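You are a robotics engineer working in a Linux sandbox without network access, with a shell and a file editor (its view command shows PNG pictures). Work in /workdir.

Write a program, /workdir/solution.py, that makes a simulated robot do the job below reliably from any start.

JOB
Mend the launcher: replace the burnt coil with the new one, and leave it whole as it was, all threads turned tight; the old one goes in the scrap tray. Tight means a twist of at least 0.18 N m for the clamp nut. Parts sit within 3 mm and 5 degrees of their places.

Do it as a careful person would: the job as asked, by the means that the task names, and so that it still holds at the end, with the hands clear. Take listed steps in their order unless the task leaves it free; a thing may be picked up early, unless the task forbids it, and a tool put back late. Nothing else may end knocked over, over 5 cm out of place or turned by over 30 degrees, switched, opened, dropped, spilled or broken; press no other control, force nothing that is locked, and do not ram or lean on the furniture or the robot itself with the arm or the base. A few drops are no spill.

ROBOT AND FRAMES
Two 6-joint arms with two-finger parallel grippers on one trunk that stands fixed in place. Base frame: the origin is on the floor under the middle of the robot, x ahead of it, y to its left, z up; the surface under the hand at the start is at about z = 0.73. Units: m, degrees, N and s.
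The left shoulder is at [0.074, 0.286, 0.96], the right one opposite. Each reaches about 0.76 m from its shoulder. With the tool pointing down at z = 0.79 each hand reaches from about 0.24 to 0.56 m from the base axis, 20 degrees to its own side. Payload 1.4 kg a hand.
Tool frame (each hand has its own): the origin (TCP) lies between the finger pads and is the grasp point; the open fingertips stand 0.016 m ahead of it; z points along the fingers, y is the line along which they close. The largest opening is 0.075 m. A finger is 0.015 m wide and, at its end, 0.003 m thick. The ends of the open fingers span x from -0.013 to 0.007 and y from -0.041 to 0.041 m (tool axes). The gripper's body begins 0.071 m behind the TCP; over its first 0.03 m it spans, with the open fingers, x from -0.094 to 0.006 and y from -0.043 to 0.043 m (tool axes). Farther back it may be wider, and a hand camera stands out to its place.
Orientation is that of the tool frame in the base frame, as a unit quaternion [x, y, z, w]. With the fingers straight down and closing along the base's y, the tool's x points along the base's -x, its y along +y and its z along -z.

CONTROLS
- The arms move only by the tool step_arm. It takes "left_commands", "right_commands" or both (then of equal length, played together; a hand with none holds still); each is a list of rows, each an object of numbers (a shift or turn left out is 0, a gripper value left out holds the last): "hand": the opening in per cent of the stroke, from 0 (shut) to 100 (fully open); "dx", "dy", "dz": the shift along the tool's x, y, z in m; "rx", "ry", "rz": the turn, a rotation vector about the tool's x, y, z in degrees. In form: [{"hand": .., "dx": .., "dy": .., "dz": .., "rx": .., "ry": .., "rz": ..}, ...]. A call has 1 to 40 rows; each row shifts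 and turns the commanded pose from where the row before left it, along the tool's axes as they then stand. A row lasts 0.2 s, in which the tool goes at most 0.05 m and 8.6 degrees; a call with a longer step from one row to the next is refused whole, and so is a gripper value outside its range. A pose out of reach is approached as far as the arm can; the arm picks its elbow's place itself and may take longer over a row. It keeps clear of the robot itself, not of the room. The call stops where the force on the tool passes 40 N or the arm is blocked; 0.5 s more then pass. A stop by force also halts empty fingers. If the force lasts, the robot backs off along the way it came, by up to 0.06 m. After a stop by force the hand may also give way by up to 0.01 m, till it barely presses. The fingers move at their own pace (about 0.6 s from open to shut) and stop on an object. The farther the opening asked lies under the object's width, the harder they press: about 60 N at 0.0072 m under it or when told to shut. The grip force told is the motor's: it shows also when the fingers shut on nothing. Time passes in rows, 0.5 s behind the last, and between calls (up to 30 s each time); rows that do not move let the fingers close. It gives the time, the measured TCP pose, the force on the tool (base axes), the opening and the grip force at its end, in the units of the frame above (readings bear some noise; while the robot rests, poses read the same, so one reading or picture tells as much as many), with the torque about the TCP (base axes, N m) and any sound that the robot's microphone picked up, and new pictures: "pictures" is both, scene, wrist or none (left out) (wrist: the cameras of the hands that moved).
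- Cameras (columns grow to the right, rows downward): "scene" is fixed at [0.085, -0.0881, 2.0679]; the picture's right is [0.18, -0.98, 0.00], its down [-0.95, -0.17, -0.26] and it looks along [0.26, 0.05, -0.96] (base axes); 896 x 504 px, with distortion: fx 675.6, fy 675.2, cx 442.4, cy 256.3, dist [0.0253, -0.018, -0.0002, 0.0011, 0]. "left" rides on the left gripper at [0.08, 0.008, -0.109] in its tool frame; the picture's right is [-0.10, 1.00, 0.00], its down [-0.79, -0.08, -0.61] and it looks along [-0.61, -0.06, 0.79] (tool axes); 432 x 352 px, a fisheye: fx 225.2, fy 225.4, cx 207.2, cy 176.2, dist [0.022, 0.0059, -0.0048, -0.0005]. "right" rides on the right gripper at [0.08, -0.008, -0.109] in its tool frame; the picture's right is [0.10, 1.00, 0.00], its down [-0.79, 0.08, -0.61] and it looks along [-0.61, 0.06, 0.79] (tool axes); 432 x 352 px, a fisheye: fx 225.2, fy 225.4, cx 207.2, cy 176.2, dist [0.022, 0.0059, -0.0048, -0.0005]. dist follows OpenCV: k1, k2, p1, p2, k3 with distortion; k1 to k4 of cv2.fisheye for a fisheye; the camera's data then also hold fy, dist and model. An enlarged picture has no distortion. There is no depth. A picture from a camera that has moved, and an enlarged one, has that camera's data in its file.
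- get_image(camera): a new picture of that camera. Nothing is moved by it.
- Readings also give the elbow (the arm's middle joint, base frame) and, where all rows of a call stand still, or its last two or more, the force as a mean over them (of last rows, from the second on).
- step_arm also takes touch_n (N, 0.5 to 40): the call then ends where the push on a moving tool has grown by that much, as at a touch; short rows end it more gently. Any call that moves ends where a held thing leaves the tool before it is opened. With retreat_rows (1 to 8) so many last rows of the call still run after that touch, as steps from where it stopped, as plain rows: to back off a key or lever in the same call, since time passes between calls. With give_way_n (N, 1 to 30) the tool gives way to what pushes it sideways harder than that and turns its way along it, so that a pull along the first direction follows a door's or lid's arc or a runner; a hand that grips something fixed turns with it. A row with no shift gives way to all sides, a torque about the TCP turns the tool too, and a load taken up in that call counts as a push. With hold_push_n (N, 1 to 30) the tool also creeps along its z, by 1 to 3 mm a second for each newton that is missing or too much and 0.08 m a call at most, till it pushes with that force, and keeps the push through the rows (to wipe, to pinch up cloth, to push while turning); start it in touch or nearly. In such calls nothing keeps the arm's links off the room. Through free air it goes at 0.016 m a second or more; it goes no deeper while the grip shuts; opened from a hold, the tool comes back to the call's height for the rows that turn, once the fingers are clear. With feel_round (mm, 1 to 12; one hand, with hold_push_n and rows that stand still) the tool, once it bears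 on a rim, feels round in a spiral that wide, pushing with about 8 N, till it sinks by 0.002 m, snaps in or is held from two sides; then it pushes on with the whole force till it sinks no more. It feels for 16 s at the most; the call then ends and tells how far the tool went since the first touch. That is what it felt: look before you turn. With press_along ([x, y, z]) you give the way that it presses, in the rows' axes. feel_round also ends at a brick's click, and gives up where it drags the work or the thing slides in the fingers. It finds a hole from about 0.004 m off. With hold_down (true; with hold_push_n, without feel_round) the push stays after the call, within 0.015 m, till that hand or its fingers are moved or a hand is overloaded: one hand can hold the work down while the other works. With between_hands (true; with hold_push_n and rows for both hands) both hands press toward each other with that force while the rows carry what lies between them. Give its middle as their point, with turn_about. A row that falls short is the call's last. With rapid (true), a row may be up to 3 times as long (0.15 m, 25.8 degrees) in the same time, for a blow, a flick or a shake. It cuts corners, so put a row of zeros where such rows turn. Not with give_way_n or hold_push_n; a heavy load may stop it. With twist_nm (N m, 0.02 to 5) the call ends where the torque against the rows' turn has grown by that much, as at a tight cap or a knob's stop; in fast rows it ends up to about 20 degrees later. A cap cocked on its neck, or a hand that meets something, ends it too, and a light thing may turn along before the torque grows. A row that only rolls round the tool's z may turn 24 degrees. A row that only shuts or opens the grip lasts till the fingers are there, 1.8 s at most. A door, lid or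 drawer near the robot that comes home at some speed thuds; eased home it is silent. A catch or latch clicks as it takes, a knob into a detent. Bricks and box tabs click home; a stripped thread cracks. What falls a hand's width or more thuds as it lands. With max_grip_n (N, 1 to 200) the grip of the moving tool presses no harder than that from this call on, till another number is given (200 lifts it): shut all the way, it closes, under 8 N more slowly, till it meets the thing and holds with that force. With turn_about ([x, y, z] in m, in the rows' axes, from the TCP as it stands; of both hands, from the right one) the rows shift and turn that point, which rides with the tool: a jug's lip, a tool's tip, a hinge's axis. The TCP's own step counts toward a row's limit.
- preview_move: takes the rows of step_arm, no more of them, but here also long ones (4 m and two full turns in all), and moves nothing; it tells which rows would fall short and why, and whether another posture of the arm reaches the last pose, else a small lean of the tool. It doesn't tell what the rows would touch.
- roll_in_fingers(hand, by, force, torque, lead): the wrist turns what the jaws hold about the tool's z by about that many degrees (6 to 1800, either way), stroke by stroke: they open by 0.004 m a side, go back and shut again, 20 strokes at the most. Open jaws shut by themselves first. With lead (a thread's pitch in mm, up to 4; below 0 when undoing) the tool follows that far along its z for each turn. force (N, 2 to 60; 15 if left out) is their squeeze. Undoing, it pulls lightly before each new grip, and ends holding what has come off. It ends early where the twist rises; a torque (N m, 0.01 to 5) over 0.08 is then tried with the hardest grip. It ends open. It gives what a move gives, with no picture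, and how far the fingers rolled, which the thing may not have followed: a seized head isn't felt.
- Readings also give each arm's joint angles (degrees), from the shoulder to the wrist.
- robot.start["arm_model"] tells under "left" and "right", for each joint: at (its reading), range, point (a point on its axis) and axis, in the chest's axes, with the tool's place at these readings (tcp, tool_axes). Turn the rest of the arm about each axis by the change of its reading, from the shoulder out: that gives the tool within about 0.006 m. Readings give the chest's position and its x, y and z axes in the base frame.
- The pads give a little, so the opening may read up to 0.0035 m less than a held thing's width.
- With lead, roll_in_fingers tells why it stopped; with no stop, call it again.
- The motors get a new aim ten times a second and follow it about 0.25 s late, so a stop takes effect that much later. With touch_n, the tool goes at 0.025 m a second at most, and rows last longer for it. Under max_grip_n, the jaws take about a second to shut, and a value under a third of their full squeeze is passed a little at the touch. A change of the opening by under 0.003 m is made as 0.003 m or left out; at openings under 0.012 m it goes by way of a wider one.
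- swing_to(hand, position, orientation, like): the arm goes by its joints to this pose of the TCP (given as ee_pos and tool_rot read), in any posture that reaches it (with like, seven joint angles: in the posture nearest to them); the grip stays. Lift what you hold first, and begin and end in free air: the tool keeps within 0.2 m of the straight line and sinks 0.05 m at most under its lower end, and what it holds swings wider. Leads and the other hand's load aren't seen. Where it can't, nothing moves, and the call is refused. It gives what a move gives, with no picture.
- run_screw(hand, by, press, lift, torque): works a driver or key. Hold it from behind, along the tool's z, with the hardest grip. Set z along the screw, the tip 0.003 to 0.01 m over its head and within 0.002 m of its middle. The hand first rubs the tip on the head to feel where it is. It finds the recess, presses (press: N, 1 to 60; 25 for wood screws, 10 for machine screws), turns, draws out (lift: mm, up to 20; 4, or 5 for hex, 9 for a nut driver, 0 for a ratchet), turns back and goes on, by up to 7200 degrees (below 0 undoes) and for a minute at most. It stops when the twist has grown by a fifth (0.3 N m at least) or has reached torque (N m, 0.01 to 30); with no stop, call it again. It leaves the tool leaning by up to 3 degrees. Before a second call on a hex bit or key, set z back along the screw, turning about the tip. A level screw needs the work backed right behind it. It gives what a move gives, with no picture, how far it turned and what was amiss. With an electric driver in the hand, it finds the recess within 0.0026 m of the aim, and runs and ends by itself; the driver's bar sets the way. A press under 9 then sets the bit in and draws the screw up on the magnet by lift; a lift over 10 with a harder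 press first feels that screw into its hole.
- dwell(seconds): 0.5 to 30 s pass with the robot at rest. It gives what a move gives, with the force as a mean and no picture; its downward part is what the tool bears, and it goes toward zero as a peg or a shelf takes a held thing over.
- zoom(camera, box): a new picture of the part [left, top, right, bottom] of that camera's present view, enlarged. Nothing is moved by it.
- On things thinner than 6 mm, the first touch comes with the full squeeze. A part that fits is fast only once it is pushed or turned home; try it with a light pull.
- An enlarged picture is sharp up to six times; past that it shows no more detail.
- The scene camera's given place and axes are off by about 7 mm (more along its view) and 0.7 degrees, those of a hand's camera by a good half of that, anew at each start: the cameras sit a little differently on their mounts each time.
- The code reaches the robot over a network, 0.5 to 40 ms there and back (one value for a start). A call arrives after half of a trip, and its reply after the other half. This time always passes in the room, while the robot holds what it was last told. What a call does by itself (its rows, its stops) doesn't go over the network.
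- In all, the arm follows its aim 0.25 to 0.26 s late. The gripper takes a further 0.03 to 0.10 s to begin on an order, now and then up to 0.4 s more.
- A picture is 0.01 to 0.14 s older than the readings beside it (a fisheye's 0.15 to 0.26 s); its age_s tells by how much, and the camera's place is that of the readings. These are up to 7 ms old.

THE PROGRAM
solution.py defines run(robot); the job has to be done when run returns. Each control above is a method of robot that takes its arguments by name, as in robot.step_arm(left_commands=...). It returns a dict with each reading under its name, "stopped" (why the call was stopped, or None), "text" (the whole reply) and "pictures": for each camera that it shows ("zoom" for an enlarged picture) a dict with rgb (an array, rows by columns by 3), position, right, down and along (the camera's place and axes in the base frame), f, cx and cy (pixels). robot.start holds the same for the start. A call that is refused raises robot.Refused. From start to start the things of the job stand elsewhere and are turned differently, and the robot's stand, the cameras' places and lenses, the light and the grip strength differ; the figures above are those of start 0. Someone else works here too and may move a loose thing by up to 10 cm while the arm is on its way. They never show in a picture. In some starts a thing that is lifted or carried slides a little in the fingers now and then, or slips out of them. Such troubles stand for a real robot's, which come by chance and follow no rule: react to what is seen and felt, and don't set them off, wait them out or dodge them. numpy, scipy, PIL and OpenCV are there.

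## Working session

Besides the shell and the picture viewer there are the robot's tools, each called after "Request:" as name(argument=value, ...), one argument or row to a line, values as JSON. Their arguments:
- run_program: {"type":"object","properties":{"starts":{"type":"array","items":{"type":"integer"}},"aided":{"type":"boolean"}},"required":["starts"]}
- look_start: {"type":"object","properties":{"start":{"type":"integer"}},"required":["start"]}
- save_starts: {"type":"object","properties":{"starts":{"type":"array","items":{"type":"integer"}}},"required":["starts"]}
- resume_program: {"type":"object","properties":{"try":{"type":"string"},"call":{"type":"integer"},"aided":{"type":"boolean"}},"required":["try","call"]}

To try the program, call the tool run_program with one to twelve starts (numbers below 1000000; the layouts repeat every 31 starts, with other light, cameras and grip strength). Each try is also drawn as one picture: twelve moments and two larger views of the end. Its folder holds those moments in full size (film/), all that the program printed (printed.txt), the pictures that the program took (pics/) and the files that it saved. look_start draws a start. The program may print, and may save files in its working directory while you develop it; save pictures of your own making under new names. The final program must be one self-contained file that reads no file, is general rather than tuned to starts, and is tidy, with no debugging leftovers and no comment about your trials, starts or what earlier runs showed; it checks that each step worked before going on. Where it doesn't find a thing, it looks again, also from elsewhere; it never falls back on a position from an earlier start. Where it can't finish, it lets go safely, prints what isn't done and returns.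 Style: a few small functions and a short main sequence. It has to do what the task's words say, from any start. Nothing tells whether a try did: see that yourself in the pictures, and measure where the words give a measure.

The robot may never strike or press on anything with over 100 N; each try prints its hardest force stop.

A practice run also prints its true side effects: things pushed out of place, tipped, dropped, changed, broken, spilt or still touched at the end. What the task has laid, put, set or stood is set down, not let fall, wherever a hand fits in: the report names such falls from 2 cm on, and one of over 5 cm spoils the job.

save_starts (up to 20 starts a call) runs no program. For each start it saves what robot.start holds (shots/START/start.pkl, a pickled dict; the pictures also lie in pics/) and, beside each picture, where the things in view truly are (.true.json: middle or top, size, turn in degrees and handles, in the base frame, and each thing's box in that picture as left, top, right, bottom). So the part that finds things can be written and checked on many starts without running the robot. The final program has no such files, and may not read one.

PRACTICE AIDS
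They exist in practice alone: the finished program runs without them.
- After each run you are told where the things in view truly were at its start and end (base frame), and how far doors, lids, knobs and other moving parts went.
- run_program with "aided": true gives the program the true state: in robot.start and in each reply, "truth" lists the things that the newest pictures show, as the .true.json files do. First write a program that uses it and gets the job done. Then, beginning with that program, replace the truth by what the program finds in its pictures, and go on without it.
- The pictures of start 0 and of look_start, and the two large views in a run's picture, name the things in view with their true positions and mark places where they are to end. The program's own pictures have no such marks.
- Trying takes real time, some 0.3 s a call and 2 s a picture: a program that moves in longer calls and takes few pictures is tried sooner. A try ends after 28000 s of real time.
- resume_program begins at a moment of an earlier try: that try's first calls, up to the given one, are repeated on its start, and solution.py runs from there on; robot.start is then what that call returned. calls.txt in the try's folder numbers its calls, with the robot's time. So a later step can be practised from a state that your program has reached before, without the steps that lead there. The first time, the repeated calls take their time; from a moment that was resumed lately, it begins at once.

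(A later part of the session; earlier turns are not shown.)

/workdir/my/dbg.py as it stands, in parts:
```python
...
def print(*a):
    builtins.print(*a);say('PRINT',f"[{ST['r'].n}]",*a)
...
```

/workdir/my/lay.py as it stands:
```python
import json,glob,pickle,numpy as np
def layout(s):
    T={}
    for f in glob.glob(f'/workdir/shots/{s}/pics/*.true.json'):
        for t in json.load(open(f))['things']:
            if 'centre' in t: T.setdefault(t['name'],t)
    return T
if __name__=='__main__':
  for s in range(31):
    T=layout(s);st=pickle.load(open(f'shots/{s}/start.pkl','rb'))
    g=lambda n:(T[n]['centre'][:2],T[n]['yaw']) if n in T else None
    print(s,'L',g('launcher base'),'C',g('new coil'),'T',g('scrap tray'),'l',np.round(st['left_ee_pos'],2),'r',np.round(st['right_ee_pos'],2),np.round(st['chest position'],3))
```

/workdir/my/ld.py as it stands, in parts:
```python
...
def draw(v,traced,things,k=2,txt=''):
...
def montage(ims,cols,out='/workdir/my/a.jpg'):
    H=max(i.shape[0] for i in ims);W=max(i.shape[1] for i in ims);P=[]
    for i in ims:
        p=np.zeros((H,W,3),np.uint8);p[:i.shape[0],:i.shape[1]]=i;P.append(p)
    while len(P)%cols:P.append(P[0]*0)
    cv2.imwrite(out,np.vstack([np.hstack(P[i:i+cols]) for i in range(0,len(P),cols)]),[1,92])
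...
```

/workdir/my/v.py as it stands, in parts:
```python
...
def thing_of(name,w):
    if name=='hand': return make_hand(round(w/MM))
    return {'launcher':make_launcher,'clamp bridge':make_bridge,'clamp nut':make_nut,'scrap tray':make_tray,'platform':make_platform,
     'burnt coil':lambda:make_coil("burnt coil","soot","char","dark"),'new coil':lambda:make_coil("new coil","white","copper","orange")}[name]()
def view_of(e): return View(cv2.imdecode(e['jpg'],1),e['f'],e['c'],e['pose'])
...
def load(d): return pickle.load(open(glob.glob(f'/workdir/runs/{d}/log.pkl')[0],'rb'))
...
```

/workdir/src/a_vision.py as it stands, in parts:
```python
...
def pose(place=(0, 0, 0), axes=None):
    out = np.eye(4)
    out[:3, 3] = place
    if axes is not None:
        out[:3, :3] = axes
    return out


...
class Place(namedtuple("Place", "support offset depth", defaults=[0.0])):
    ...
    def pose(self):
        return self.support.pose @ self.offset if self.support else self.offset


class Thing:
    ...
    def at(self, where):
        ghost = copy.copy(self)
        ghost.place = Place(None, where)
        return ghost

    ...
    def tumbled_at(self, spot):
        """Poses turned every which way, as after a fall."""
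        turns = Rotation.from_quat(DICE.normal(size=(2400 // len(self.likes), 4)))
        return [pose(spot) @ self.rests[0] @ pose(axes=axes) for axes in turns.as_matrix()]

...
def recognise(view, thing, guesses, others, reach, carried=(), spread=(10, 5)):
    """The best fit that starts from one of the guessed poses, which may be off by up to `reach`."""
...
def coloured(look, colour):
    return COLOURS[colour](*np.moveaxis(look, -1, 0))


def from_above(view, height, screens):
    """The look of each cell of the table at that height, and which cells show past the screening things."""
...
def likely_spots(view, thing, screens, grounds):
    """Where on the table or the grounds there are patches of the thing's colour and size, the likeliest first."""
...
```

```bash
cd /workdir; cat src/e_handling.py src/f_job.py
```

```text
# ---------------------------------------------------------------- picking and placing

GAP = 13 * MM  # how much wider than a part the fingers open
GRIP = 40      # N


def tools_for(part, where, hold):
    """The tool poses, pointing more or less down, that hold the part like that when it is there."""
    return [tool for tool in (where @ like @ hold.tool for like in part.likes) if tool[2, 2] < -0.55]


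def stance(bench, arm, part, where, hold, margin):
    """One of those that the arm reaches, clear of everything; or None."""
    natural = arm.bearing(where[:3, 3]) / 2
    tools = sorted(tools_for(part, where, hold), key=lambda t: abs(wrap(heading(t) - natural)) + 900 * abs(t[2, 1]))
    fingers = np.vstack([arm.hand(hold.width + extra).points for extra in (0, GAP)])
    table = min(TABLE, apply(where, part.points)[:, 2].min()) - (5 * MM if part.is_on(arm) else 0)
    for tool in tools[:13]:
        clear = all(bench.clearance(apply(above(tool, h * MM), fingers), part, table=table) > (2.5 * margin - 1) * MM
                    for h in (0, 15, 35, 60))
        if clear and arm.reaches(tool, margin) and arm.reaches(above(tool, 50 * MM), margin / 2):
            return tool
    return None


def choice_of_holds(part):
    """The good holds, then those makeshift ones that leave the fingers room on the part, the most upright first."""
    def slant(hold):
        return min(((tool @ turn("y", 20))[2, 2] for tool in tools_for(part, part.pose, hold)), default=0)

    makeshift = [hold for hold in part.holds if not hold.fine
                 and part.gap(apply(part.pose @ hold.tool, make_hand(round(hold.width / MM) + 6).points)) > 1.5 * MM]
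    return [hold for hold in part.holds if hold.fine] + sorted(makeshift, key=lambda h: slant(h) + 0.1 * DICE.random())


def stops(bench, part, rests):
    """Places on the bare mat where the part can wait: by the launcher, and between the two arms."""
    near = bench.launcher.centre + ((-0.12, -0.03, 0) if part.radius < 25 * MM else (-0.07, -0.18, 0))
    between = np.mean([arm.pivots[0] for arm in bench.arms.values()], axis=0) + (0.28, 0, 0)
    lies = [turn("z", degrees) @ rest for rest in rests for degrees in (0, 40, -40, 90, -90)]
    return [Place(None, on_table(bench.free_spot(part, lie, wish)) @ lie) for lie in lies for wish in (near, between)]


def plan(bench, part, goals):
    """Arm, hold and place for the first leg of the shortest way to a goal, by way of the mat if need be."""
    ways = sorted(itertools.product(bench.arms.values(), choice_of_holds(part)), key=lambda way: not way[1].fine)
    places = [part.place] + goals + stops(bench, part, part.rests)

    @functools.lru_cache(maxsize=None)
    def suits(way, place, margin):
        (arm, hold), place = ways[way], places[place]
        return (hold.fine or not place.support) and stance(bench, arm, part, place.pose, hold, margin) is not None

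    def leg(start, ends, margin):
        return next(((*ways[w], places[end]) for w in range(len(ways)) if suits(w, start, margin)
                     for end in ends if suits(w, end, margin)), None)

    for margin in (1.0, 0.3):
        ends = range(1, len(goals) + 1)
        for _ in range(4):
            if leg(0, ends, margin):
                return leg(0, ends, margin)
            ends = [stop for stop in range(len(goals) + 1, len(places)) if leg(stop, ends, margin)]
    raise Setback(f"there is no way to take the {part.name} where it belongs")


def approach(bench, part, hold):
    """Bring the open fingers round a part, looking again at each stage in case it has moved."""
    arm = bench.arm

    def tool(height):
        found = stance(bench, arm, part, part.pose, hold, margin=0)
        if found is None:
            raise Setback(f"the {part.name} can no longer be gripped as planned")
        return above(found, height)

    def look():
        if bench.launcher.gap(apply(part.pose, part.points)) < 15 * MM:
            bench.confirm(bench.launcher)
        if part.is_on(bench.launcher):
            bench.notice(part)
        else:
            bench.confirm(part)

    bench.travel(tool(45 * MM))
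    arm.play([], opening=hold.width + GAP)
    look()
    arm.move(tool(20 * MM))
    look()
    if arm.descend(tool(0), 4 * MM):
        raise Setback(f"the fingers met something on their way to the {part.name}")


def grasp(bench, part, hold):
    """Close the fingers on a part and lift it a little, with no more pull than its weight takes."""
    arm = bench.arm
    part.place = Place(None, part.pose)
    arm.grip(GRIP)
    if abs(arm.opening - hold.width + MM) > 3.5 * MM:
        raise Setback(f"the fingers did not close on the {part.name} as they should")
    if not pull_off(bench, part, 7):
        raise Setback(f"the {part.name} does not come up")


def pull_off(bench, part, newtons):
    """Tells whether the gripped part has come up under that pull; it is then held."""
    arm, place = bench.arm, part.place
    part.place = Place(arm, inv(arm.pose) @ part.pose)
    if arm.tug(newtons):
        arm.grip(GRIP)
    else:
        part.place = place
    return part.is_on(arm)


def check_load(bench):
    """See how the part lies in the fingers now, as it may have slid or swung. Tells whether it was seen."""
    arm, part = bench.arm, bench.load
    pads = arm.pose @ rise(9 * MM)
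    seen = bench.measure(part, [pads @ turn("y", a) @ inv(pads) @ part.pose for a in (0, -12, 12, -25, 25)], 12 * MM)
    if seen is not None:
        part.place = Place(arm, inv(arm.pose) @ seen)
    return seen is not None


def check_place(bench, place):
    """Look at the place again: its support may have been moved, or something put on it."""
    if place.support:
        return bench.confirm(place.support)
    bench.survey()
    if bench.room(bench.load, place.pose).ravel()[np.linalg.norm(GRID - place.pose[:2, 3], axis=-1).argmin()] < 10 * MM:
        raise Setback(f"the place for the {bench.load.name} is no longer free")


def put_stance(bench, place, margin):
    """The tool pose that sets the held part on a place, or None."""
    hold = Hold(inv(bench.load.place.offset), bench.arm.opening)
    return stance(bench, bench.arm, bench.load, place.pose, hold, margin)


def bring(bench, place):
    """Lower the held part onto a place till it bears there, steering by the camera where it is a close fit."""
    arm, part = bench.arm, bench.load

    def tool(height):
        found = put_stance(bench, place, 0)
        if found is None:
            raise Setback(f"the {part.name} cannot be put down as it lies in the fingers")
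        return rise(place.depth + height) @ found

    def look():
        if not check_load(bench):
            raise Setback(f"the {part.name} is not seen in the fingers")
        check_place(bench, place)

    bench.travel(tool(30 * MM))
    look()
    arm.move(tool(26 * MM), pace=8 * MM)
    if place.depth:
        arm.descend(tool(9 * MM), 2.5 * MM)
        look()
        borne = arm.descend(tool(-MM), 1.5 * MM) or arm.descend(tool(-place.depth - 5 * MM), 1.5 * MM, steer=False)
        look()
    else:
        borne = arm.descend(tool(-20 * MM), 2 * MM)
    if not (borne and part.fits(part.pose, place.pose, *((2.6 * MM, 4) if place.depth else (15 * MM, 10)))):
        raise Setback(f"the {part.name} did not go down into its place")


def release(bench, place):
    """Let go of the part, which now rests on the place, and lift the fingers clear of it."""
    arm = bench.arm
    arm.ease()
    bench.load.place = place
    arm.play([], opening=arm.opening + GAP)
    arm.lift(25 * MM)


def let_go(bench):
    """Set what is held down on the bare mat, however it lies in the fingers."""
    part = bench.load
    floor = grip_at(on_table(stops(bench, part, part.rests[:1])[0].pose[:3, 3]), 15)
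    bench.travel(rise(0.08) @ floor)
    bench.arm.descend(floor, 2 * MM)
    release(bench, Place(None, part.pose))


def pick_up(bench, part, goals):
    """Find a part and lift it. Gives the place to take it to first."""
    bench.find(bench.launcher if part.is_on(bench.launcher) else part)
    arm, hold, place = plan(bench, part, goals)
    bench.engage(arm)
    approach(bench, part, hold)
    grasp(bench, part, hold)
    return place


def carry(bench, part, goals):
    """Take a part to one of the goals, changing grip or hands on the mat if need be. Ends still holding it."""
    if bench.load and goals[0].support:
        bench.find(goals[0].support)
    for _ in range(7):
        places = goals + stops(bench, part, part.rests) if bench.load and check_load(bench) else []
        place = next((p for p in places if put_stance(bench, p, 0.3) is not None), None)
        if bench.load and not place:
            let_go(bench)
        place = place or pick_up(bench, part, goals)
        bring(bench, place)
        if any(place is goal for goal in goals):
            return place
        release(bench, place)
    raise Setback(f"the {part.name} has not got to its place")


# ---------------------------------------------------------------- turning the nuts

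def on_stud(nut, stud):
    """Whether the nut, as last seen, is on this stud; if so, it is noted there."""
    x, y, z = apply(inv(stud.pose), nut.centre)
    if np.hypot(x, y) < 4 * MM and abs(z + THREAD / 2) < 8 * MM:
        nut.place = Place(stud.support, rise(z) @ stud.offset)
    return nut.is_on(stud.support)


def raised(bench, nut, stud):
    """Look how far the nut stands over its seat."""
    bench.confirm(bench.launcher)
    nut.place = Place(None, nut.pose)
    if not (bench.notice(nut, reach=10 * MM) and on_stud(nut, stud)):
        raise Setback("the clamp nut is not seen on its stud")
    return THREAD + (nut.pose - stud.pose)[2, 3]


class Spanner:
    """A hand around a nut on its stud; it swings about the stud as far as the arm goes."""

    def __init__(self, bench, arm, nut, hold):
        self.bench, self.arm, self.nut, self.hold = bench, arm, nut, hold
        middle = arm.bearing(nut.centre)
        self.first, self.last = (middle + 5 * way * sum(1 for _ in itertools.takewhile(
            self.is_free, middle + way * np.arange(5, 101, 5))) for way in (-1, 1))

    @property
    def angle(self):
        return heading(self.arm.pose @ inv(self.hold.tool))

    def tool(self, angle, height=0.0):
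        return pose(self.nut.centre + UP * height) @ turn("z", angle) @ self.hold.tool

    def is_free(self, angle):
        points = apply(self.tool(angle, 10 * MM), self.arm.hand(self.hold.width + GAP).points)
        return abs(angle) < 105 and self.arm.reaches(self.tool(angle)) and self.bench.clearance(points, self.nut) > 5 * MM

    def swing(self, to, height=0.0, lead=0.0, **options):
        """Swing the hand to that angle, rising by `lead` for each degree."""
        start = self.angle
        angles = np.linspace(start, to, int(abs(to - start) / 23) + 2)[1:]
        self.arm.move(*(self.tool(a, height + lead * (a - start)) for a in angles), **options)

    def go_back(self, to):
        self.swing(to, opening=self.hold.width + GAP)
        self.arm.restate()
        self.arm.settle(self.tool(to))

    def stroke(self, to, newtons, push=MM):
        """Grip the nut and turn it to that angle, following the thread with a slight push. Gives how far it rose."""
        start = self.angle
        self.swing(to, -push, PITCH / 360, opening=0, max_grip_n=newtons)
        if abs(self.arm.opening - self.hold.width) > 4 * MM:
            self.nut.place = Place(None, self.nut.pose)
            raise Setback("the fingers have lost the clamp nut")
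        risen = (self.angle - start) * PITCH / 360
        self.nut.place = Place(self.bench.launcher, rise(risen) @ self.nut.place.offset)
        return risen


def reach_for_nut(bench, nut):
    """Bring the open fingers round a nut on its stud, having first learnt the arm's errors over the swing."""
    bench.find(bench.launcher)
    best = max((Spanner(bench, arm, nut, hold) for arm in bench.arms.values() for hold in nut.holds if hold.fine),
               key=lambda spanner: min(spanner.last - spanner.first, 120))
    if best.last - best.first < 40:
        raise Setback("no hand can turn the clamp nut where it is")
    bench.engage(best.arm)
    for angle in (best.first + 10, best.last - 10):
        bench.travel(best.tool(angle, 25 * MM))
        bench.confirm(bench.launcher)
    approach(bench, nut, best.hold)
    return Spanner(bench, best.arm, nut, best.hold)


def unscrew(bench, nut, stud):
    """Turn a nut up its stud till a light pull lifts it off. Ends holding it."""
    spanner = reach_for_nut(bench, nut)
    for count in range(40):
        spanner.go_back(spanner.first)
        if count % 3 == 0:
            height = raised(bench, nut, stud)
        height += spanner.stroke(spanner.last, GRIP if height < MM else 25)
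        if height > THREAD - 0.3 * MM and pull_off(bench, nut, 1 + TOUCH):
            return
    raise Setback("the clamp nut does not come off")


def start_thread(bench, nut, stud):
    """Set the nut on its stud and turn it into the thread under a light push."""
    carry(bench, nut, [stud])
    arm = bench.arm
    nut.place = Place(bench.launcher, pose(apply(inv(bench.launcher.pose), nut.centre)))
    hold = Hold(inv(pose(nut.centre) @ turn("z", heading(arm.pose))) @ arm.pose, arm.opening)
    spanner = Spanner(bench, arm, nut, hold)
    spanner.stroke(spanner.first, 25, push=3 * MM)
    arm.lift(25 * MM, opening=hold.width + GAP)


def run_down(bench, nut, stud):
    """Screw a nut on till it bears on the bridge. The light grip would slip before anything is strained."""
    spanner = reach_for_nut(bench, nut)
    for count in range(40):
        stiff = count > 0 and bench.arm.moment[2] > 0.17
        spanner.go_back(spanner.last)
        if count % 3 == 0 or stiff:
            height = raised(bench, nut, stud)
        if stiff and height < 1 * MM:
            return bench.arm.lift(25 * MM)
        height += spanner.stroke(spanner.first, 25, push=2 * MM if height > THREAD - MM else MM)
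    raise Setback("the clamp nut does not run down its thread")


def tighten(bench, nut, stud):
    """Turn a seated nut on in small steps till it is well past the twist that counts as tight."""
    spanner = reach_for_nut(bench, nut)
    arm = bench.arm
    for _ in range(3):
        start = min(spanner.last, spanner.first + 130)
        spanner.go_back(start)
        raised(bench, nut, stud)
        arm.move(spanner.tool(start - 5))
        friction = arm.moment[2]
        arm.settle(spanner.tool(start - 5))
        arm.grip(50)
        for angle in np.arange(start - 8, spanner.first, -3):
            arm.move(spanner.tool(angle))
            if arm.moment[2] - friction > TIGHT:
                arm.play([], opening=spanner.hold.width + GAP)
                if raised(bench, nut, stud) < 1 * MM:
                    return arm.lift(25 * MM)
                break
    raise Setback("the clamp nut does not get tight")


# ---------------------------------------------------------------- the job

def look_round(bench):
    bench.find(bench.launcher)
    bench.burnt.place, bench.bridge.place = bench.coil_seat, bench.bridge_seat
    for nut, stud in zip(bench.nuts, bench.studs):
        nut.place = Place(bench.launcher, rise(-THREAD) @ stud.offset)
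    bench.find(bench.tray)
    bench.find(bench.new)


def set_aside(bench, part):
    release(bench, carry(bench, part, stops(bench, part, part.rests[:1])))


def is_threaded(bench, nut, stud):
    if not nut.place.support:
        bench.find(nut)
    return not bench.load and on_stud(nut, stud)


def take_off(bench, nut, stud):
    if is_threaded(bench, nut, stud):
        unscrew(bench, nut, stud)
    set_aside(bench, nut)


def screw_on(bench, nut, stud):
    if not is_threaded(bench, nut, stud):
        start_thread(bench, nut, stud)
    run_down(bench, nut, stud)


def scrap(bench, part):
    tray = bench.tray

    def is_in_tray():
        return not bench.load and all(np.abs(apply(inv(tray.pose), part.centre)) < np.multiply((45, 35, 42), MM))

    if not is_in_tray():
        floor = [inv(tray.pose) @ pose(tray.pose[:3, 3]) @ turn("z", degrees) @ pose((x, 0, 4 * MM))
                 for x in (0, -10 * MM) for degrees in (20, 45, -10, -45, 80)]
        release(bench, carry(bench, part, [Place(tray, spot @ part.rests[0]) for spot in floor]))
    bench.find(part)
    if not is_in_tray():
        raise Setback(f"the {part.name} does not lie in the scrap tray")


def install(bench, part, seat):
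    release(bench, carry(bench, part, [seat]))
    if not (bench.notice(part) and part.is_on(bench.launcher)):
        raise Setback(f"the {part.name} does not sit in its place")


def back_off(bench):
    """After a setback: note a part that has left the fingers, open empty fingers, and rise clear."""
    arm, load = bench.arm, bench.load
    arm.play([arm.aim] * 3)
    if load and arm.opening < 10 * MM:
        load.place = Place(None, on_table(load.centre, heading(load.pose)) @ load.rests[0])
    arm.lift(25 * MM, opening=None if bench.load else min(arm.opening + GAP, STROKE))


def persist(bench, step, *things):
    """Do a step, taking it up again from where things stand after each setback, every other time with a new grip."""
    for attempt in range(8):
        try:
            return step(bench, *things)
        except Setback as setback:
            print(f"Trying again: {setback}.")
            with contextlib.suppress(Setback):
                back_off(bench)
                if bench.load and attempt % 2:
                    let_go(bench)
    raise Stuck("it failed eight times")


def leave(bench):
    """Set down whatever is still held, and take the hand clear."""
    if bench.load:
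        let_go(bench)
    bench.park()


def run(robot):
    bench = Bench(robot)
    near, far = zip(bench.nuts, bench.studs)
    steps = [("find the launcher, the tray and the new coil", look_round),
             ("take off the near clamp nut", take_off, *near),
             ("take off the far clamp nut", take_off, *far),
             ("take off the clamp bridge", set_aside, bench.bridge),
             ("put the burnt coil in the scrap tray", scrap, bench.burnt),
             ("seat the new coil", install, bench.new, bench.coil_seat),
             ("put the clamp bridge back", install, bench.bridge, bench.bridge_seat),
             ("screw on the far clamp nut", screw_on, *far),
             ("screw on the near clamp nut", screw_on, *near),
             ("tighten the near clamp nut", tighten, *near),
             ("tighten the far clamp nut", tighten, *far)]
    try:
        while steps:
            persist(bench, *steps[0][1:])
            del steps[0]
        print("The launcher is mended.")
    except (Stuck, robot.Refused) as reason:
        print(f"Stopped: {reason}. Not done: {'; '.join(step[0] for step in steps)}.")
    with contextlib.suppress(Stuck, robot.Refused):
        persist(bench, leave)
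```

```bash
cd /workdir; cat my/dbg.py my/build.sh my/ld.py; cat /tmp/t.py; cat my/pl.py my/pl2.py
```

```text
# ---- development logging
import pickle, time, traceback, builtins
np.set_printoptions(precision=2,suppress=True,linewidth=220)
LOG=[];ST={}
_f=open('log.txt','w')
def say(*a):
    builtins.print(*a,file=_f);_f.flush()
def print(*a):
    builtins.print(*a);say('PRINT',f"[{ST['r'].n}]",*a)
def mmdeg(v): return np.round(v/np.repeat([MM,DEG],3),1)
def ps(P): return f"{np.round((P[:3,3]-[0,0,TABLE])*1e3,1)} h={heading(P):.0f} tilt={np.degrees(np.arccos(np.clip(P[2,2],-1,1))):.1f}"
class Spy:
    def __init__(s,r): s.r=r;s.n=0;s.start=r.start;s.Refused=r.Refused;s.truth=r.start.get('truth')
    def __getattr__(s,k):
        def call(**a):
            o=getattr(s.r,k)(**a);s.n+=1
            if k=='step_arm': s.reply=o
            if o.get('truth'): s.truth=o['truth']
            if k!='step_arm' and 'sound' in o.get('text','').lower(): say('SOUND',o['text'][-300:])
            return o
        return call
_play=Arm.play
def play(self,aims,opening=None,**o):
    want=aims[-1] if aims else self.aim
    try: return _play(self,aims,opening,**o)
    finally:
        r=self.robot.reply
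        say(f"   [{self.robot.n}] {self.side[0]} t={r['t']:.0f} n={len(aims)} p={np.round((self.pose[:3,3]-[0,0,TABLE])*1e3,1)} h={heading(self.pose):.0f} lag={mmdeg(difference(self.read,want))} f={self.force} m={self.moment} w={self.opening*1e3:.1f} g={r[self.side+'_grasp_force']} {r['stopped'] or ''}",*[l for l in r['text'].split('\n') if not l.startswith(('t:','left_','right_','chest','stopped')) and 'joints allow' not in l])
Arm.play=play
_rs=Arm.restate
def restate(self):
    p=self.read;n=self.robot.n;_rs(self);say(f"   [{self.robot.n}] sync moved={mmdeg(difference(self.read,p))[:3]} lag={mmdeg(difference(self.read,self.aim))[:3]}"+(' SKIPPED' if n==self.robot.n else ''))
Arm.restate=restate
_rec=recognise
def recognise(view,thing,guesses,others,reach,carried=(),**k):
    t0=time.process_time();f=_rec(view,thing,guesses,others,reach,carried,**k);r=ST['r'];a=ST['b'].arm
    tr=[(t['centre'],t['yaw'],t['tilt']) for t in r.truth or [] if t['name'].startswith(thing.name) and 'centre' in t]
    say(f"  see[{r.n}] {thing.name} {f.share:.2f} g={len(guesses)} d={mmdeg(difference(f.pose,guesses[0]))} at {ps(f.pose)} f={view.f:.0f} {time.process_time()-t0:.1f}s",tr or '')
    LOG.append(dict(kind='see',n=r.n,name=thing.name,jpg=cv2.imencode('.png',view.rgb.astype(np.uint8))[1],f=view.f,c=view.centre,pose=view.pose,guesses=guesses,reach=reach,k=k,
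        others=[(t.name,t.pose) for t in others],carried=[(t.name,t.place.offset) for t in carried],w=float(a.opening),found=tuple(f),read=a.read,q=a.joints,travel=a.travel,side=a.side,mount=a.mount,truth=tr,held=thing.is_on(a)))
    return f
_ov=Arm.overview
def overview(self):
    v=_ov(self);LOG.append(dict(kind='wide',n=self.robot.n,name='wide',jpg=cv2.imencode('.png',v.rgb.astype(np.uint8))[1],f=v.f,c=v.centre,pose=v.pose,others=[(t.name,t.pose) for t in ST['b'].known()+[self.hand()]],carried=[],w=float(self.opening),bare=np.packbits(ST['b'].bare_mat)));say(f'  wide[{self.robot.n}] f={v.f:.0f}');return v
Arm.overview=overview
def _trace(name):
    fn=globals()[name]
    def w(*a,**k):
        say(f"{name}[{ST['r'].n}]",*[x.name if isinstance(x,Thing) else ps(x.pose) if isinstance(x,Place) else x.__name__ if callable(x) else '' for x in a[1:]]);t0=time.process_time()
        o=fn(*a,**k)
        if name=='plan': say(' ->',o[0].side,'hold',[h is o[1] for h in a[1].holds].index(True),ps(o[2].pose),f'{time.process_time()-t0:.1f}s')
        if name=='reach_for_nut': say(' -> spanner',o.arm.side,'hold',[h is o.hold for h in o.nut.holds].index(True),f'{o.first:.0f} {o.last:.0f}')
        if name=='raised': say(f' -> raised {o*1e3:.2f}')
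        return o
    w.__name__=name;globals()[name]=w
for _n in 'persist plan approach grasp bring release raised unscrew start_thread back_off let_go reach_for_nut'.split(): _trace(_n)
_binit=Bench.__init__
def binit(self,robot): _binit(self,robot);ST['b']=self
Bench.__init__=binit
_run=run
def run(robot):
    ST['r']=Spy(robot);LOG.append(dict(kind='start',n=0,name='start',start=robot.start))
    try: _run(ST['r'])
    except BaseException: say(traceback.format_exc());raise
    finally: say('END cpu',time.process_time());pickle.dump(LOG,open('log.pkl','wb'))
#!/bin/bash
cd /workdir
if [ -z "$1" ]; then cat src/[a-z]_*.py > solution.py; else cat src/[a-z]_*.py my/dbg.py "$@" > solution.py; fi
python3 -m py_compile solution.py; rm -rf __pycache__
# loads the concatenated sources into the caller's namespace: from ld import *
import os;os.environ["OMP_NUM_THREADS"]=os.environ["OPENBLAS_NUM_THREADS"]="1"
import glob,pickle,sys,time,json,os
sys.path.insert(0,'/workdir/my')
_src=''.join(open(f).read() for f in sorted(glob.glob('/workdir/src/[a-z]_*.py')))
open('/tmp/allsrc.py','w').write(_src)
exec(compile(_src,'/tmp/allsrc.py','exec'))
np.set_printoptions(precision=2,suppress=True,linewidth=200)
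def V(e): c=e['c'];return View(c['rgb'],c['f'],(c['cx'],c['cy']),e['pose'])
def draw(v,traced,things,k=2,txt=''):
    im=cv2.resize(v.rgb[...,::-1].astype(np.uint8),None,fx=k,fy=k,interpolation=cv2.INTER_CUBIC)
    for t in traced:
        P,a,c=outline(v,t,[o for o in things if o is not t])
        if len(P):
            uv=v.project(P);m,w=find_edges(v,uv,a,c,2)
            for p,mm,ww in zip(uv,m,w):
                cv2.circle(im,tuple(np.round(((p+.5)*k-.5)*16).astype(int).tolist()),int(10*k),(0,255,0) if abs(mm)<1 and ww>.1 else (255,0,255),-1,cv2.LINE_AA,4)
    cv2.putText(im,txt,(4,16),0,.5,(0,0,0),3);cv2.putText(im,txt,(4,16),0,.5,(0,255,255),1)
    return im
def montage(ims,cols,out='/workdir/my/a.jpg'):
    H=max(i.shape[0] for i in ims);W=max(i.shape[1] for i in ims);P=[]
    for i in ims:
        p=np.zeros((H,W,3),np.uint8);p[:i.shape[0],:i.shape[1]]=i;P.append(p)
    while len(P)%cols:P.append(P[0]*0)
    cv2.imwrite(out,np.vstack([np.hstack(P[i:i+cols]) for i in range(0,len(P),cols)]),[1,92])
def tw(T): return to_twist(T)/np.repeat([MM,DEG],3)
def mmdeg(v): return np.round(v/np.repeat([MM,DEG],3),1)
class Fake:
    def __init__(s,k): s.start=pickle.load(open(f'/workdir/shots/{k}/start.pkl','rb'))
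from v import *
L={e['n']:e for e in load('020_start36') if 'jpg' in e}
e=L[363];v=view_of(e);O={n+str(i):thing_of(n,e['w']).at(p) for i,(n,p) in enumerate(e['others'])}
t=[o for o in O.values() if o.name=='burnt coil'][0];gr=[o for o in O.values() if o.name in('launcher','scrap tray')];sc=[o for o in O.values() if o is not t and o not in gr]
sp=likely_spots(v,t,sc,gr);print(np.array(sp)*1e3)
v=view_of(L[361]);ims=[]
for k in range(4):
    t0=time.time();f=recognise(v,t,t.tumbled_at(sp[0]),gr+sc,.02);print(f.share,f.pose[:3,3]*1e3,time.time()-t0);g=t.at(f.pose);ims.append(draw(v,[g],[g]+gr+sc,1))
montage(ims,4);pickle.dump(f.pose,open('/tmp/p.pkl','wb'))
from ld import *
from lay import layout
def ps(P): return f"({P[0,3]:.2f},{P[1,3]:.2f}) h{heading(P):.0f} t{np.degrees(np.arccos(np.clip(P[2,2],-1,1))):.0f}"
def mk(s):
    T=layout(s);b=Bench(Fake(s));L=T['launcher base']['centre']
    b.launcher.place=Place(None,on_table(L))
    b.burnt.place,b.bridge.place=b.coil_seat,b.bridge_seat
    for n,st in zip(b.nuts,b.studs): n.place=Place(b.launcher,rise(-THREAD)@st.offset)
    if 'new coil' not in T or 'scrap tray' not in T: return None
    b.new.place=Place(None,on_table(T['new coil']['centre'],T['new coil']['yaw']+90)@b.new.rests[0])
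    b.tray.place=Place(None,on_table(T['scrap tray']['centre'],T['scrap tray']['yaw']))
    b.bare_mat=(GRID[...,0]>.18)&(GRID[...,0]<L[0]+.12)&(GRID[...,1]>L[1]-.25)&(GRID[...,1]<L[1]+.31)
    return b
def go(b,part,goals):
    out=[]
    for _ in range(6):
        try: arm,hold,place=plan(b,part,goals)
        except Setback: return ' '.join(out)+' NOWAY'
        out.append(f"{arm.side[0]}{[h is hold for h in part.holds].index(True)}>"+(ps(place.pose) if not place.support else 'G'))
        part.place=place
        if any(place is g for g in goals): break
    return ' '.join(out)
if __name__=='__main__':
  for s in range(31):
    b=mk(s)
    if not b: continue
    t0=time.time();r=[]
    for p in b.nuts+[b.bridge]: r.append(go(b,p,stops(b,p,p.rests[:1])))
    tray=b.tray
    floor = [inv(tray.pose) @ pose(tray.pose[:3, 3]) @ turn("z", degrees) @ pose((x, 0, 4 * MM)) for x in (0, -10 * MM) for degrees in (20, 45, -10, -45, 80)]
    r.append(go(b,b.burnt,[Place(tray, spot @ b.burnt.rests[0]) for spot in floor]))
    r.append(go(b,b.new,[b.coil_seat]));r.append(go(b,b.bridge,[b.bridge_seat]))
    for i in (1,0): r.append(go(b,b.nuts[i],[b.studs[i]]))
    print(s,ps(b.launcher.pose)[:12],' | '.join(r).replace(' t0',''),f'{time.time()-t0:.0f}s')
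from pl import *
rng=np.random.default_rng(int(sys.argv[1]))
bad=0
for i in range(int(sys.argv[2])):
    s=rng.integers(31);b=mk(s)
    for p in b.nuts+[b.bridge]: go(b,p,stops(b,p,p.rests[:1]))
    b.burnt.place=Place(b.tray,rise(4*MM)@b.burnt.rests[0])
    k=rng.integers(3);part,goal=[(b.new,b.coil_seat),(b.bridge,b.bridge_seat),(b.nuts[1],b.studs[1])][k]
    if k>0: b.new.place=b.coil_seat
    if k>1: b.bridge.place=b.bridge_seat
    r=rng.integers(len(part.rests));c=part.centre
    while 1:
        a=rng.uniform(0,7);P=on_table(c[:2]+rng.uniform(.04,.1)*np.array([np.cos(a),np.sin(a)]),rng.uniform(-180,180))@part.rests[r]
        if min(t.gap(apply(P,part.points)) for t in b.known(part))>5*MM: break
    part.place=Place(None,P);t0=time.time();o=go(b,part,[goal]);bad+='NOWAY' in o
    if 'NOWAY' in o or i<10: print(s,part.name,r,ps(P),':',o,f'{time.time()-t0:.0f}s')
print(bad)
```

```bash
cd /workdir/my; PYTHONPATH=.:$PYTHONPATH python3 /tmp/t.py; (timeout 500 python3 pl.py)
```

```text
[[ 541.96 -202.67  738.3 ]
 [ 529.51 -156.52  738.3 ]
 [ 570.5  -218.45  748.35]
 [ 534.17 -246.34  749.3 ]]
0.3120567375886525 [ 540.07 -203.94  763.68] 1.8224880695343018
0.3490566037735849 [ 547.46 -203.98  779.29] 1.8301563262939453
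0.30392156862745096 [ 554.79 -213.71  770.61] 1.7140858173370361
0.32786885245901637 [ 558.85 -207.01  772.59] 1.727304458618164
0 (0.46,-0.17) r0>(0.34,-0.20) h-0 | r0>(0.34,-0.14) h-0 | r0>(0.39,-0.35) h-0 | r0>G | l0>(0.34,0.00) h-0 r0>G | r0>G | r0>G | r0>G 7s
1 (0.51,-0.07) r0>(0.39,-0.10) h-0 | r0>(0.39,-0.16) h-0 | r0>(0.44,-0.25) h-0 | r0>G | r0>G | r0>G | r0>G | r0>G 1s
2 (0.46,-0.17) r0>(0.34,-0.20) h-0 | r0>(0.34,-0.26) h-0 | r0>(0.39,-0.35) h-0 | r0>G | r0>G | r0>G | r0>G | r0>G 1s
3 (0.51,-0.17) r0>(0.40,-0.17) h-0 | r0>(0.38,-0.11) h-0 | r0>(0.44,-0.35) h-0 | r2>G | r0>G | r0>G | r0>G | r0>G 1s
4 (0.46,-0.02) r0>(0.34,-0.05) h-0 | r0>(0.34,0.01) h-0 | r0>(0.39,-0.20) h-0 | r0>G | l0>G | r0>G | r0>G | r0>G 1s
5 (0.56,-0.22) r0>(0.44,-0.30) h-0 | r0>(0.45,-0.16) h-0 | r0>(0.49,-0.40) h-0 | r0>G | r0>G | r0>G | r0>G | r0>G 1s
6 (0.51,-0.17) r0>(0.38,-0.13) h-0 | r0>(0.38,-0.27) h-0 | r0>(0.44,-0.35) h-0 | r0>G | r0>G | r0>G | r0>G | r0>G 1s
7 (0.46,-0.12) r0>(0.35,-0.19) h-0 | r0>(0.34,-0.25) h-0 | r0>(0.39,-0.31) h-0 | r0>G | r0>G | r0>G | r0>G | r0>G 1s
8 (0.51,-0.07) r0>(0.39,-0.10) h-0 | r0>(0.39,-0.16) h-0 | r0>(0.44,-0.25) h-0 | r0>G | r2>G | r0>G | r0>G | r0>G 1s
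9 (0.46,-0.17) r0>(0.34,-0.20) h-0 | r0>(0.34,-0.14) h-0 | r0>(0.39,-0.35) h-0 | r0>G | r0>G | r0>G | r0>G | r0>G 1s
10 (0.46,-0.07) r0>(0.34,-0.10) h-0 | r0>(0.34,-0.16) h-0 | r0>(0.39,-0.25) h-0 | r4>G | r3>G | r0>G | r0>G | r0>G 2s
11 (0.51,-0.22) r0>(0.39,-0.25) h-0 | r0>(0.39,-0.31) h-0 | r0>(0.44,-0.40) h-0 | r0>G | r0>G | r0>G | r0>G | r0>G 1s
12 (0.51,-0.22) r0>(0.39,-0.25) h-0 | r0>(0.39,-0.31) h-0 | r0>(0.44,-0.40) h-0 | r0>G | r0>G | r0>G | r0>G | r0>G 1s
13 (0.46,-0.12) r0>(0.34,-0.15) h-0 | r0>(0.34,-0.21) h-0 | r0>(0.39,-0.30) h-0 | r0>G | r0>G | r0>G | r0>G | r0>G 1s
14 (0.46,-0.12) r0>(0.34,-0.15) h-0 | r0>(0.34,-0.21) h-0 | r0>(0.39,-0.30) h-0 | r4>G | r0>G | r0>G | r0>G | r0>G 2s
15 (0.51,-0.07) r0>(0.40,-0.12) h-0 | r0>(0.39,-0.18) h-0 | r0>(0.44,-0.25) h-0 | r0>G | l5>(0.35,0.11) h-0 r0>G | r0>G | r0>G | r0>G 6s
16 (0.46,-0.12) r0>(0.34,-0.15) h-0 | r0>(0.34,-0.21) h-0 | r0>(0.39,-0.30) h-0 | r2>G | r0>G | r0>G | r0>G | r0>G 1s
17 (0.46,-0.22) r0>(0.34,-0.25) h-0 | r0>(0.34,-0.31) h-0 | r0>(0.39,-0.40) h-0 | r0>G | r0>G | r0>G | r0>G | r0>G 1s
18 (0.46,-0.22) r0>(0.34,-0.25) h-0 | r0>(0.34,-0.31) h-0 | r0>(0.39,-0.40) h-0 | r0>G | r0>G | r0>G | r0>G | r0>G 1s
19 (0.46,-0.07) r0>(0.34,-0.10) h-0 | r0>(0.34,-0.16) h-0 | r0>(0.39,-0.25) h-0 | r0>G | l0>G | r0>G | r0>G | r0>G 1s
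20 (0.51,-0.17) r0>(0.39,-0.20) h-0 | r0>(0.39,-0.14) h-0 | r0>(0.44,-0.35) h-0 | r0>G | r1>G | r0>G | r0>G | r0>G 1s
21 (0.46,-0.07) r0>(0.34,-0.10) h-0 | r0>(0.34,-0.16) h-0 | r0>(0.39,-0.25) h-0 | r0>G | r0>G | r0>G | r0>G | r0>G 1s
22 (0.51,-0.17) r0>(0.39,-0.20) h-0 | r0>(0.39,-0.14) h-0 | r0>(0.44,-0.35) h-0 | r0>G | r0>G | r0>G | r0>G | r0>G 1s
23 (0.51,-0.22) r0>(0.39,-0.25) h-0 | r0>(0.39,-0.31) h-0 | r0>(0.44,-0.40) h-0 | r0>G | r3>G | r0>G | r0>G | r0>G 1s
24 (0.46,-0.02) r0>(0.34,-0.05) h-0 | r0>(0.34,0.01) h-0 | r0>(0.39,-0.20) h-0 | r4>G | r2>G | r0>G | r0>G | r0>G 2s
25 (0.51,-0.17) r0>(0.39,-0.20) h-0 | r0>(0.39,-0.14) h-0 | r0>(0.44,-0.35) h-0 | r0>G | r0>G | r0>G | r0>G | r0>G 1s
26 (0.46,-0.12) r0>(0.34,-0.15) h-0 | r0>(0.34,-0.21) h-0 | r0>(0.39,-0.30) h-0 | r0>G | r0>G | r0>G | r0>G | r0>G 1s
27 (0.51,-0.07) r0>(0.39,-0.10) h-0 | r0>(0.39,-0.16) h-0 | r0>(0.44,-0.25) h-0 | r4>G | l2>G | r0>G | r0>G | r0>G 2s
28 (0.46,-0.12) r0>(0.34,-0.15) h-0 | r0>(0.34,-0.21) h-0 | r0>(0.39,-0.30) h-0 | r0>G | r0>G | r0>G | r0>G | r0>G 1s
29 (0.46,-0.12) r0>(0.34,-0.19) h-0 | r0>(0.34,-0.25) h-0 | r0>(0.39,-0.31) h-0 | r0>G | r0>G | r0>G | r0>G | r0>G 1s
30 (0.46,-0.12) r0>(0.34,-0.21) h-0 | r0>(0.35,-0.07) h-0 | r0>(0.39,-0.30) h-0 | r0>G | r0>G | r0>G | r0>G | r0>G 1s
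```

View /workdir/my/a.jpg

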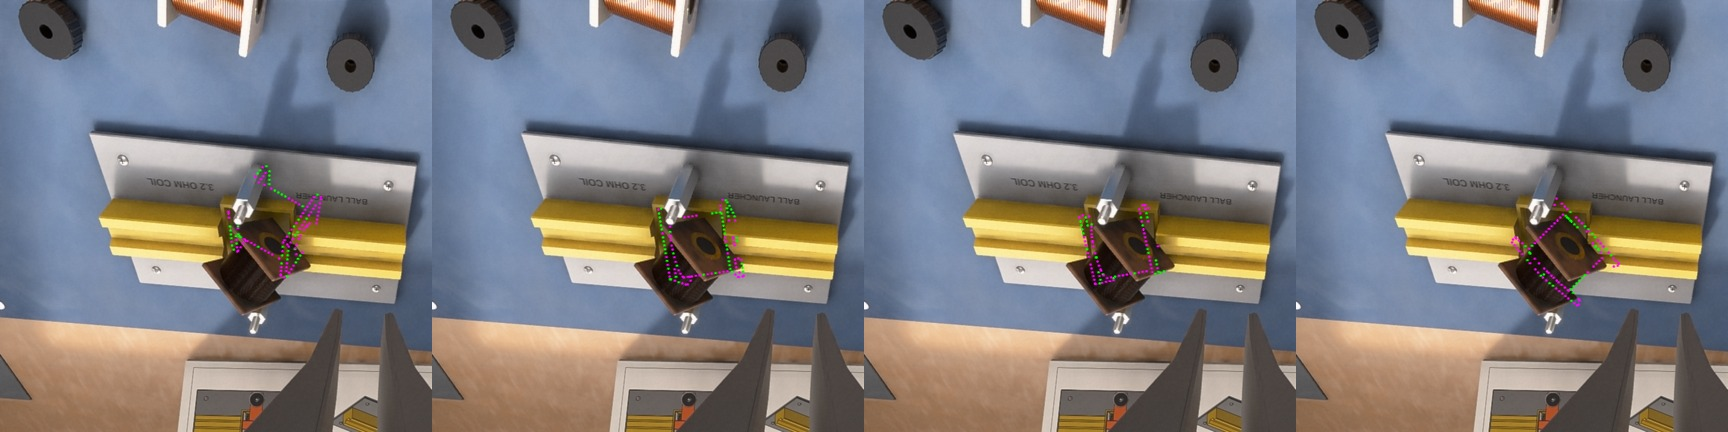

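```bash
cd /workdir; cat my/v.py; grep -n "see\[36[0-9]\]\|wide\[36" runs/020_start36/log.txt | cut -c1-260; ls runs/020_start36
```

```text
# usage: v.py rundir n1 n2 ... | a-b | bad   -> my/a.jpg ; env K scale, C cols
import sys;sys.path.insert(0,'/workdir/my')
from ld import *
def thing_of(name,w):
    if name=='hand': return make_hand(round(w/MM))
    return {'launcher':make_launcher,'clamp bridge':make_bridge,'clamp nut':make_nut,'scrap tray':make_tray,'platform':make_platform,
     'burnt coil':lambda:make_coil("burnt coil","soot","char","dark"),'new coil':lambda:make_coil("new coil","white","copper","orange")}[name]()
def view_of(e): return View(cv2.imdecode(e['jpg'],1),e['f'],e['c'],e['pose'])
def scene_of(e):
    t=thing_of(e['name'],e['w']);o=[thing_of(n,e['w']).at(p) for n,p in e['others']];c=[]
    for n,p in e['carried']:
        x=thing_of(n,e['w']);x.place=Place(t,p);c.append(x)
    return t,o,c
def pic(e,k=1,raw=False):
    v=view_of(e)
    if e['kind']=='wide' or raw: return draw(v,[],[],k,f"{e['n']} {e['name']}")
    t,o,c=scene_of(e);P=e['found'][0];g=t.at(P)
    return draw(v,[g],[g]+o+[x.at(P@x.place.offset) for x in c],k,f"{e['n']} {e['name']} {e['found'][1]:.2f}")
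def load(d): return pickle.load(open(glob.glob(f'/workdir/runs/{d}/log.pkl')[0],'rb'))
if __name__=='__main__':
    L=[e for e in load(sys.argv[1]) if 'jpg' in e];sel=[]
    for a in sys.argv[2:]:
        if a=='bad': sel+=[e for e in L if e['kind']=='see' and e['found'][1]<.6]
        elif '-' in a: x,y=map(int,a.split('-'));sel+=[e for e in L if x<=e['n']<=y]
        else: sel+=[e for e in L if e['n']==int(a)]
    sel=sel[:int(os.environ.get('N',12))]
    montage([pic(e,float(os.environ.get('K',1)),'RAW' in os.environ) for e in sel],min(len(sel),int(os.environ.get('C',4))));print(len(sel))
376:  see[361] launcher 0.81 g=1 d=[-2.   1.9  2.2  0.  -0.   0.2] at [ 560.9 -218.     2.2] h=0 tilt=0.0 f=470 0.2s [([0.56, -0.22, 0.768], -90.0, 0)]
377:  see[362] burnt coil 0.22 g=1 d=[ 8.9 -4.9 14.3 -1.6 -4.4 -0.8] at [ 557.9 -175.4  119.9] h=3 tilt=3.8 f=1105 0.2s [([0.565, -0.218, 0.777], -36.0, 57)]
378:  wide[363] f=169
379:  see[364] burnt coil 0.21 g=18 d=[ 8.3  7.8  8.8 -5.1 -0.9 32.7] at [ 651.9 -498.6   31.4] h=33 tilt=5.1 f=822 0.5s [([0.565, -0.218, 0.777], -36.0, 57)]
380:  see[365] burnt coil 0.08 g=18 d=[12.5  8.5 -4.2 93.9 -8.1  5.9] at [678.1 -18.3  18.4] h=114 tilt=94.2 f=1525 0.7s [([0.565, -0.218, 0.777], -36.0, 57)]
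381:  see[366] burnt coil 0.18 g=18 d=[ 1.4 -2.5 15.4 85.6 21.  29.3] at [ 614.6 -510.4   38. ] h=88 tilt=86.9 f=759 0.5s [([0.565, -0.218, 0.777], -36.0, 57)]
382:  see[367] burnt coil 0.14 g=18 d=[-0.6 19.6 -1.9 92.8  5.3 -0.4] at [664.6  15.2  20.7] h=-127 tilt=93.0 f=1495 0.7s [([0.565, -0.218, 0.777], -36.0, 57)]
calls.txt
film
film.png
log.pkl
log.txt
pics
printed.txt
solution.py
```

```bash
cd /workdir/my; cat > /tmp/t.py <<'E'
from v import *
L={e['n']:e for e in load('020_start36') if 'jpg' in e}
e=L[363];v=view_of(e);O={n+str(i):thing_of(n,e['w']).at(p) for i,(n,p) in enumerate(e['others'])}
t=[o for o in O.values() if o.name=='burnt coil'][0];gr=[o for o in O.values() if o.name in('launcher','scrap tray')];sc=[o for o in O.values() if o is not t and o not in gr]
sp=likely_spots(v,t,sc,gr);print(np.array(sp)*1e3)
mat=coloured(v.look,'mat');lk=v.look-(np.median(v.look[mat,0]),0,0)
m=coloured(lk,'dark');im=v.rgb[...,::-1].astype(np.uint8).copy();im2=im.copy();im2[m]=(255,0,255)
ims=[cv2.resize(i,None,fx=1,fy=1) for i in (im,im2)]
look,seen=from_above(v,.0226,sc);g=np.dstack([coloured(look,'dark')&seen,coloured(look,'mat')&seen,~seen]).astype(np.uint8)*255
ims+=[g,g*0]
v=view_of(L[361])
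for k in range(4):
    t0=time.time();f=recognise(v,t,t.tumbled_at(sp[2]),gr+sc,.02);print(f.share,f.pose[:3,3]*1e3,time.time()-t0);g=t.at(f.pose);ims.append(draw(v,[g],[g]+gr+sc,1))
montage(ims,4);pickle.dump(f.pose,open('/tmp/p.pkl','wb'))
E
PYTHONPATH=.:$PYTHONPATH python3 /tmp/t.py
```

```text
[[ 541.96 -202.67  738.3 ]
 [ 529.51 -156.52  738.3 ]
 [ 570.5  -218.45  748.35]
 [ 534.17 -246.34  749.3 ]]
0.26804123711340205 [ 581.3  -221.98  779.86] 1.721900224685669
0.695906432748538 [ 567.23 -216.13  777.57] 1.762727975845337
0.6764705882352942 [ 567.23 -216.04  777.64] 1.711015224456787
0.4574468085106383 [ 577.11 -222.58  772.95] 1.6231610774993896
```

View /workdir/my/a.jpg

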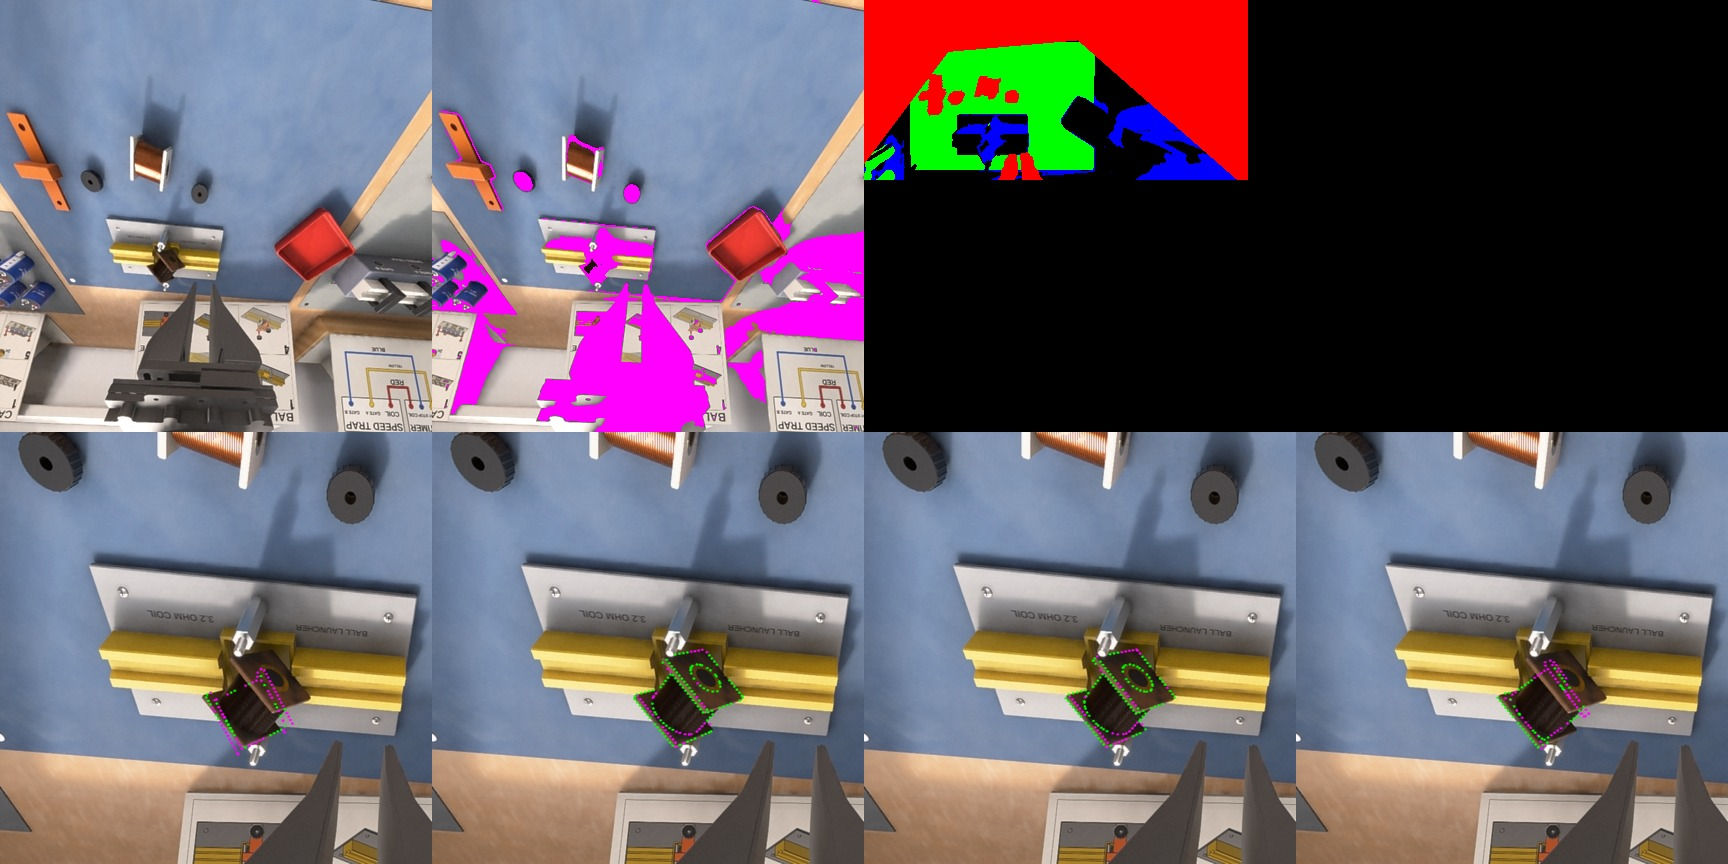

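```bash
cd /workdir/my; cat sp.py; cat rep.py; ls ../runs | tr '\n' ' '; df -h /workdir | tail -1
```

```text
from pl import *
done=set()
for s in range(31):
    b=mk(s);k=ps(b.launcher.pose)[:12]
    if k in done: continue
    done.add(k);t0=time.time()
    for n in b.nuts:
        print(s,k,' | '.join(' '.join(f"{sp.last-sp.first:3.0f}" for sp in [Spanner(b,a,n,h) for h in n.holds if h.fine]) for a in b.arms.values()),f'{time.time()-t0:.1f}')
def rep(path,old,new,end=None):
    path='/workdir/src/'+[f for f in __import__('os').listdir('/workdir/src') if f.startswith(path+'_')][0] if len(path)==1 else path
    s=open(path).read();assert s.count(old)==1,(s.count(old),old)
    i=s.index(old);j=i+len(old) if end is None else (len(s) if end=='' else s.index(end,i+len(old)))
    open(path,'w').write(s[:i]+new+s[j:])
003_start1 004_start6 005_start13 005_start17 005_start5 005_start8 006_start17 007_start5 008_start17 009_start1 009_start16 009_start17 010_start0 010_start10 010_start12 010_start15 010_start19 010_start2 010_start24 010_start27 010_start29 010_start30 010_start4 010_start5 011_start22 011_start3 012_start0 012_start2 012_start3 013_start3 014_start2 014_start3 015_start0 015_start2 015_start3 015_start5 016_start0 016_start10 016_start15 016_start17 016_start19 016_start2 016_start24 016_start27 016_start30 016_start4 016_start5 016_start8 017_start15 018_start15 019_start24 020_start15 020_start30 020_start31 020_start32 020_start36 020_start39 020_start4 020_start41 020_start55 020_start57 020_start58 020_start59 021_start4 022_start4 /dev/vda        252G  4.5G   77G   6% /
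```

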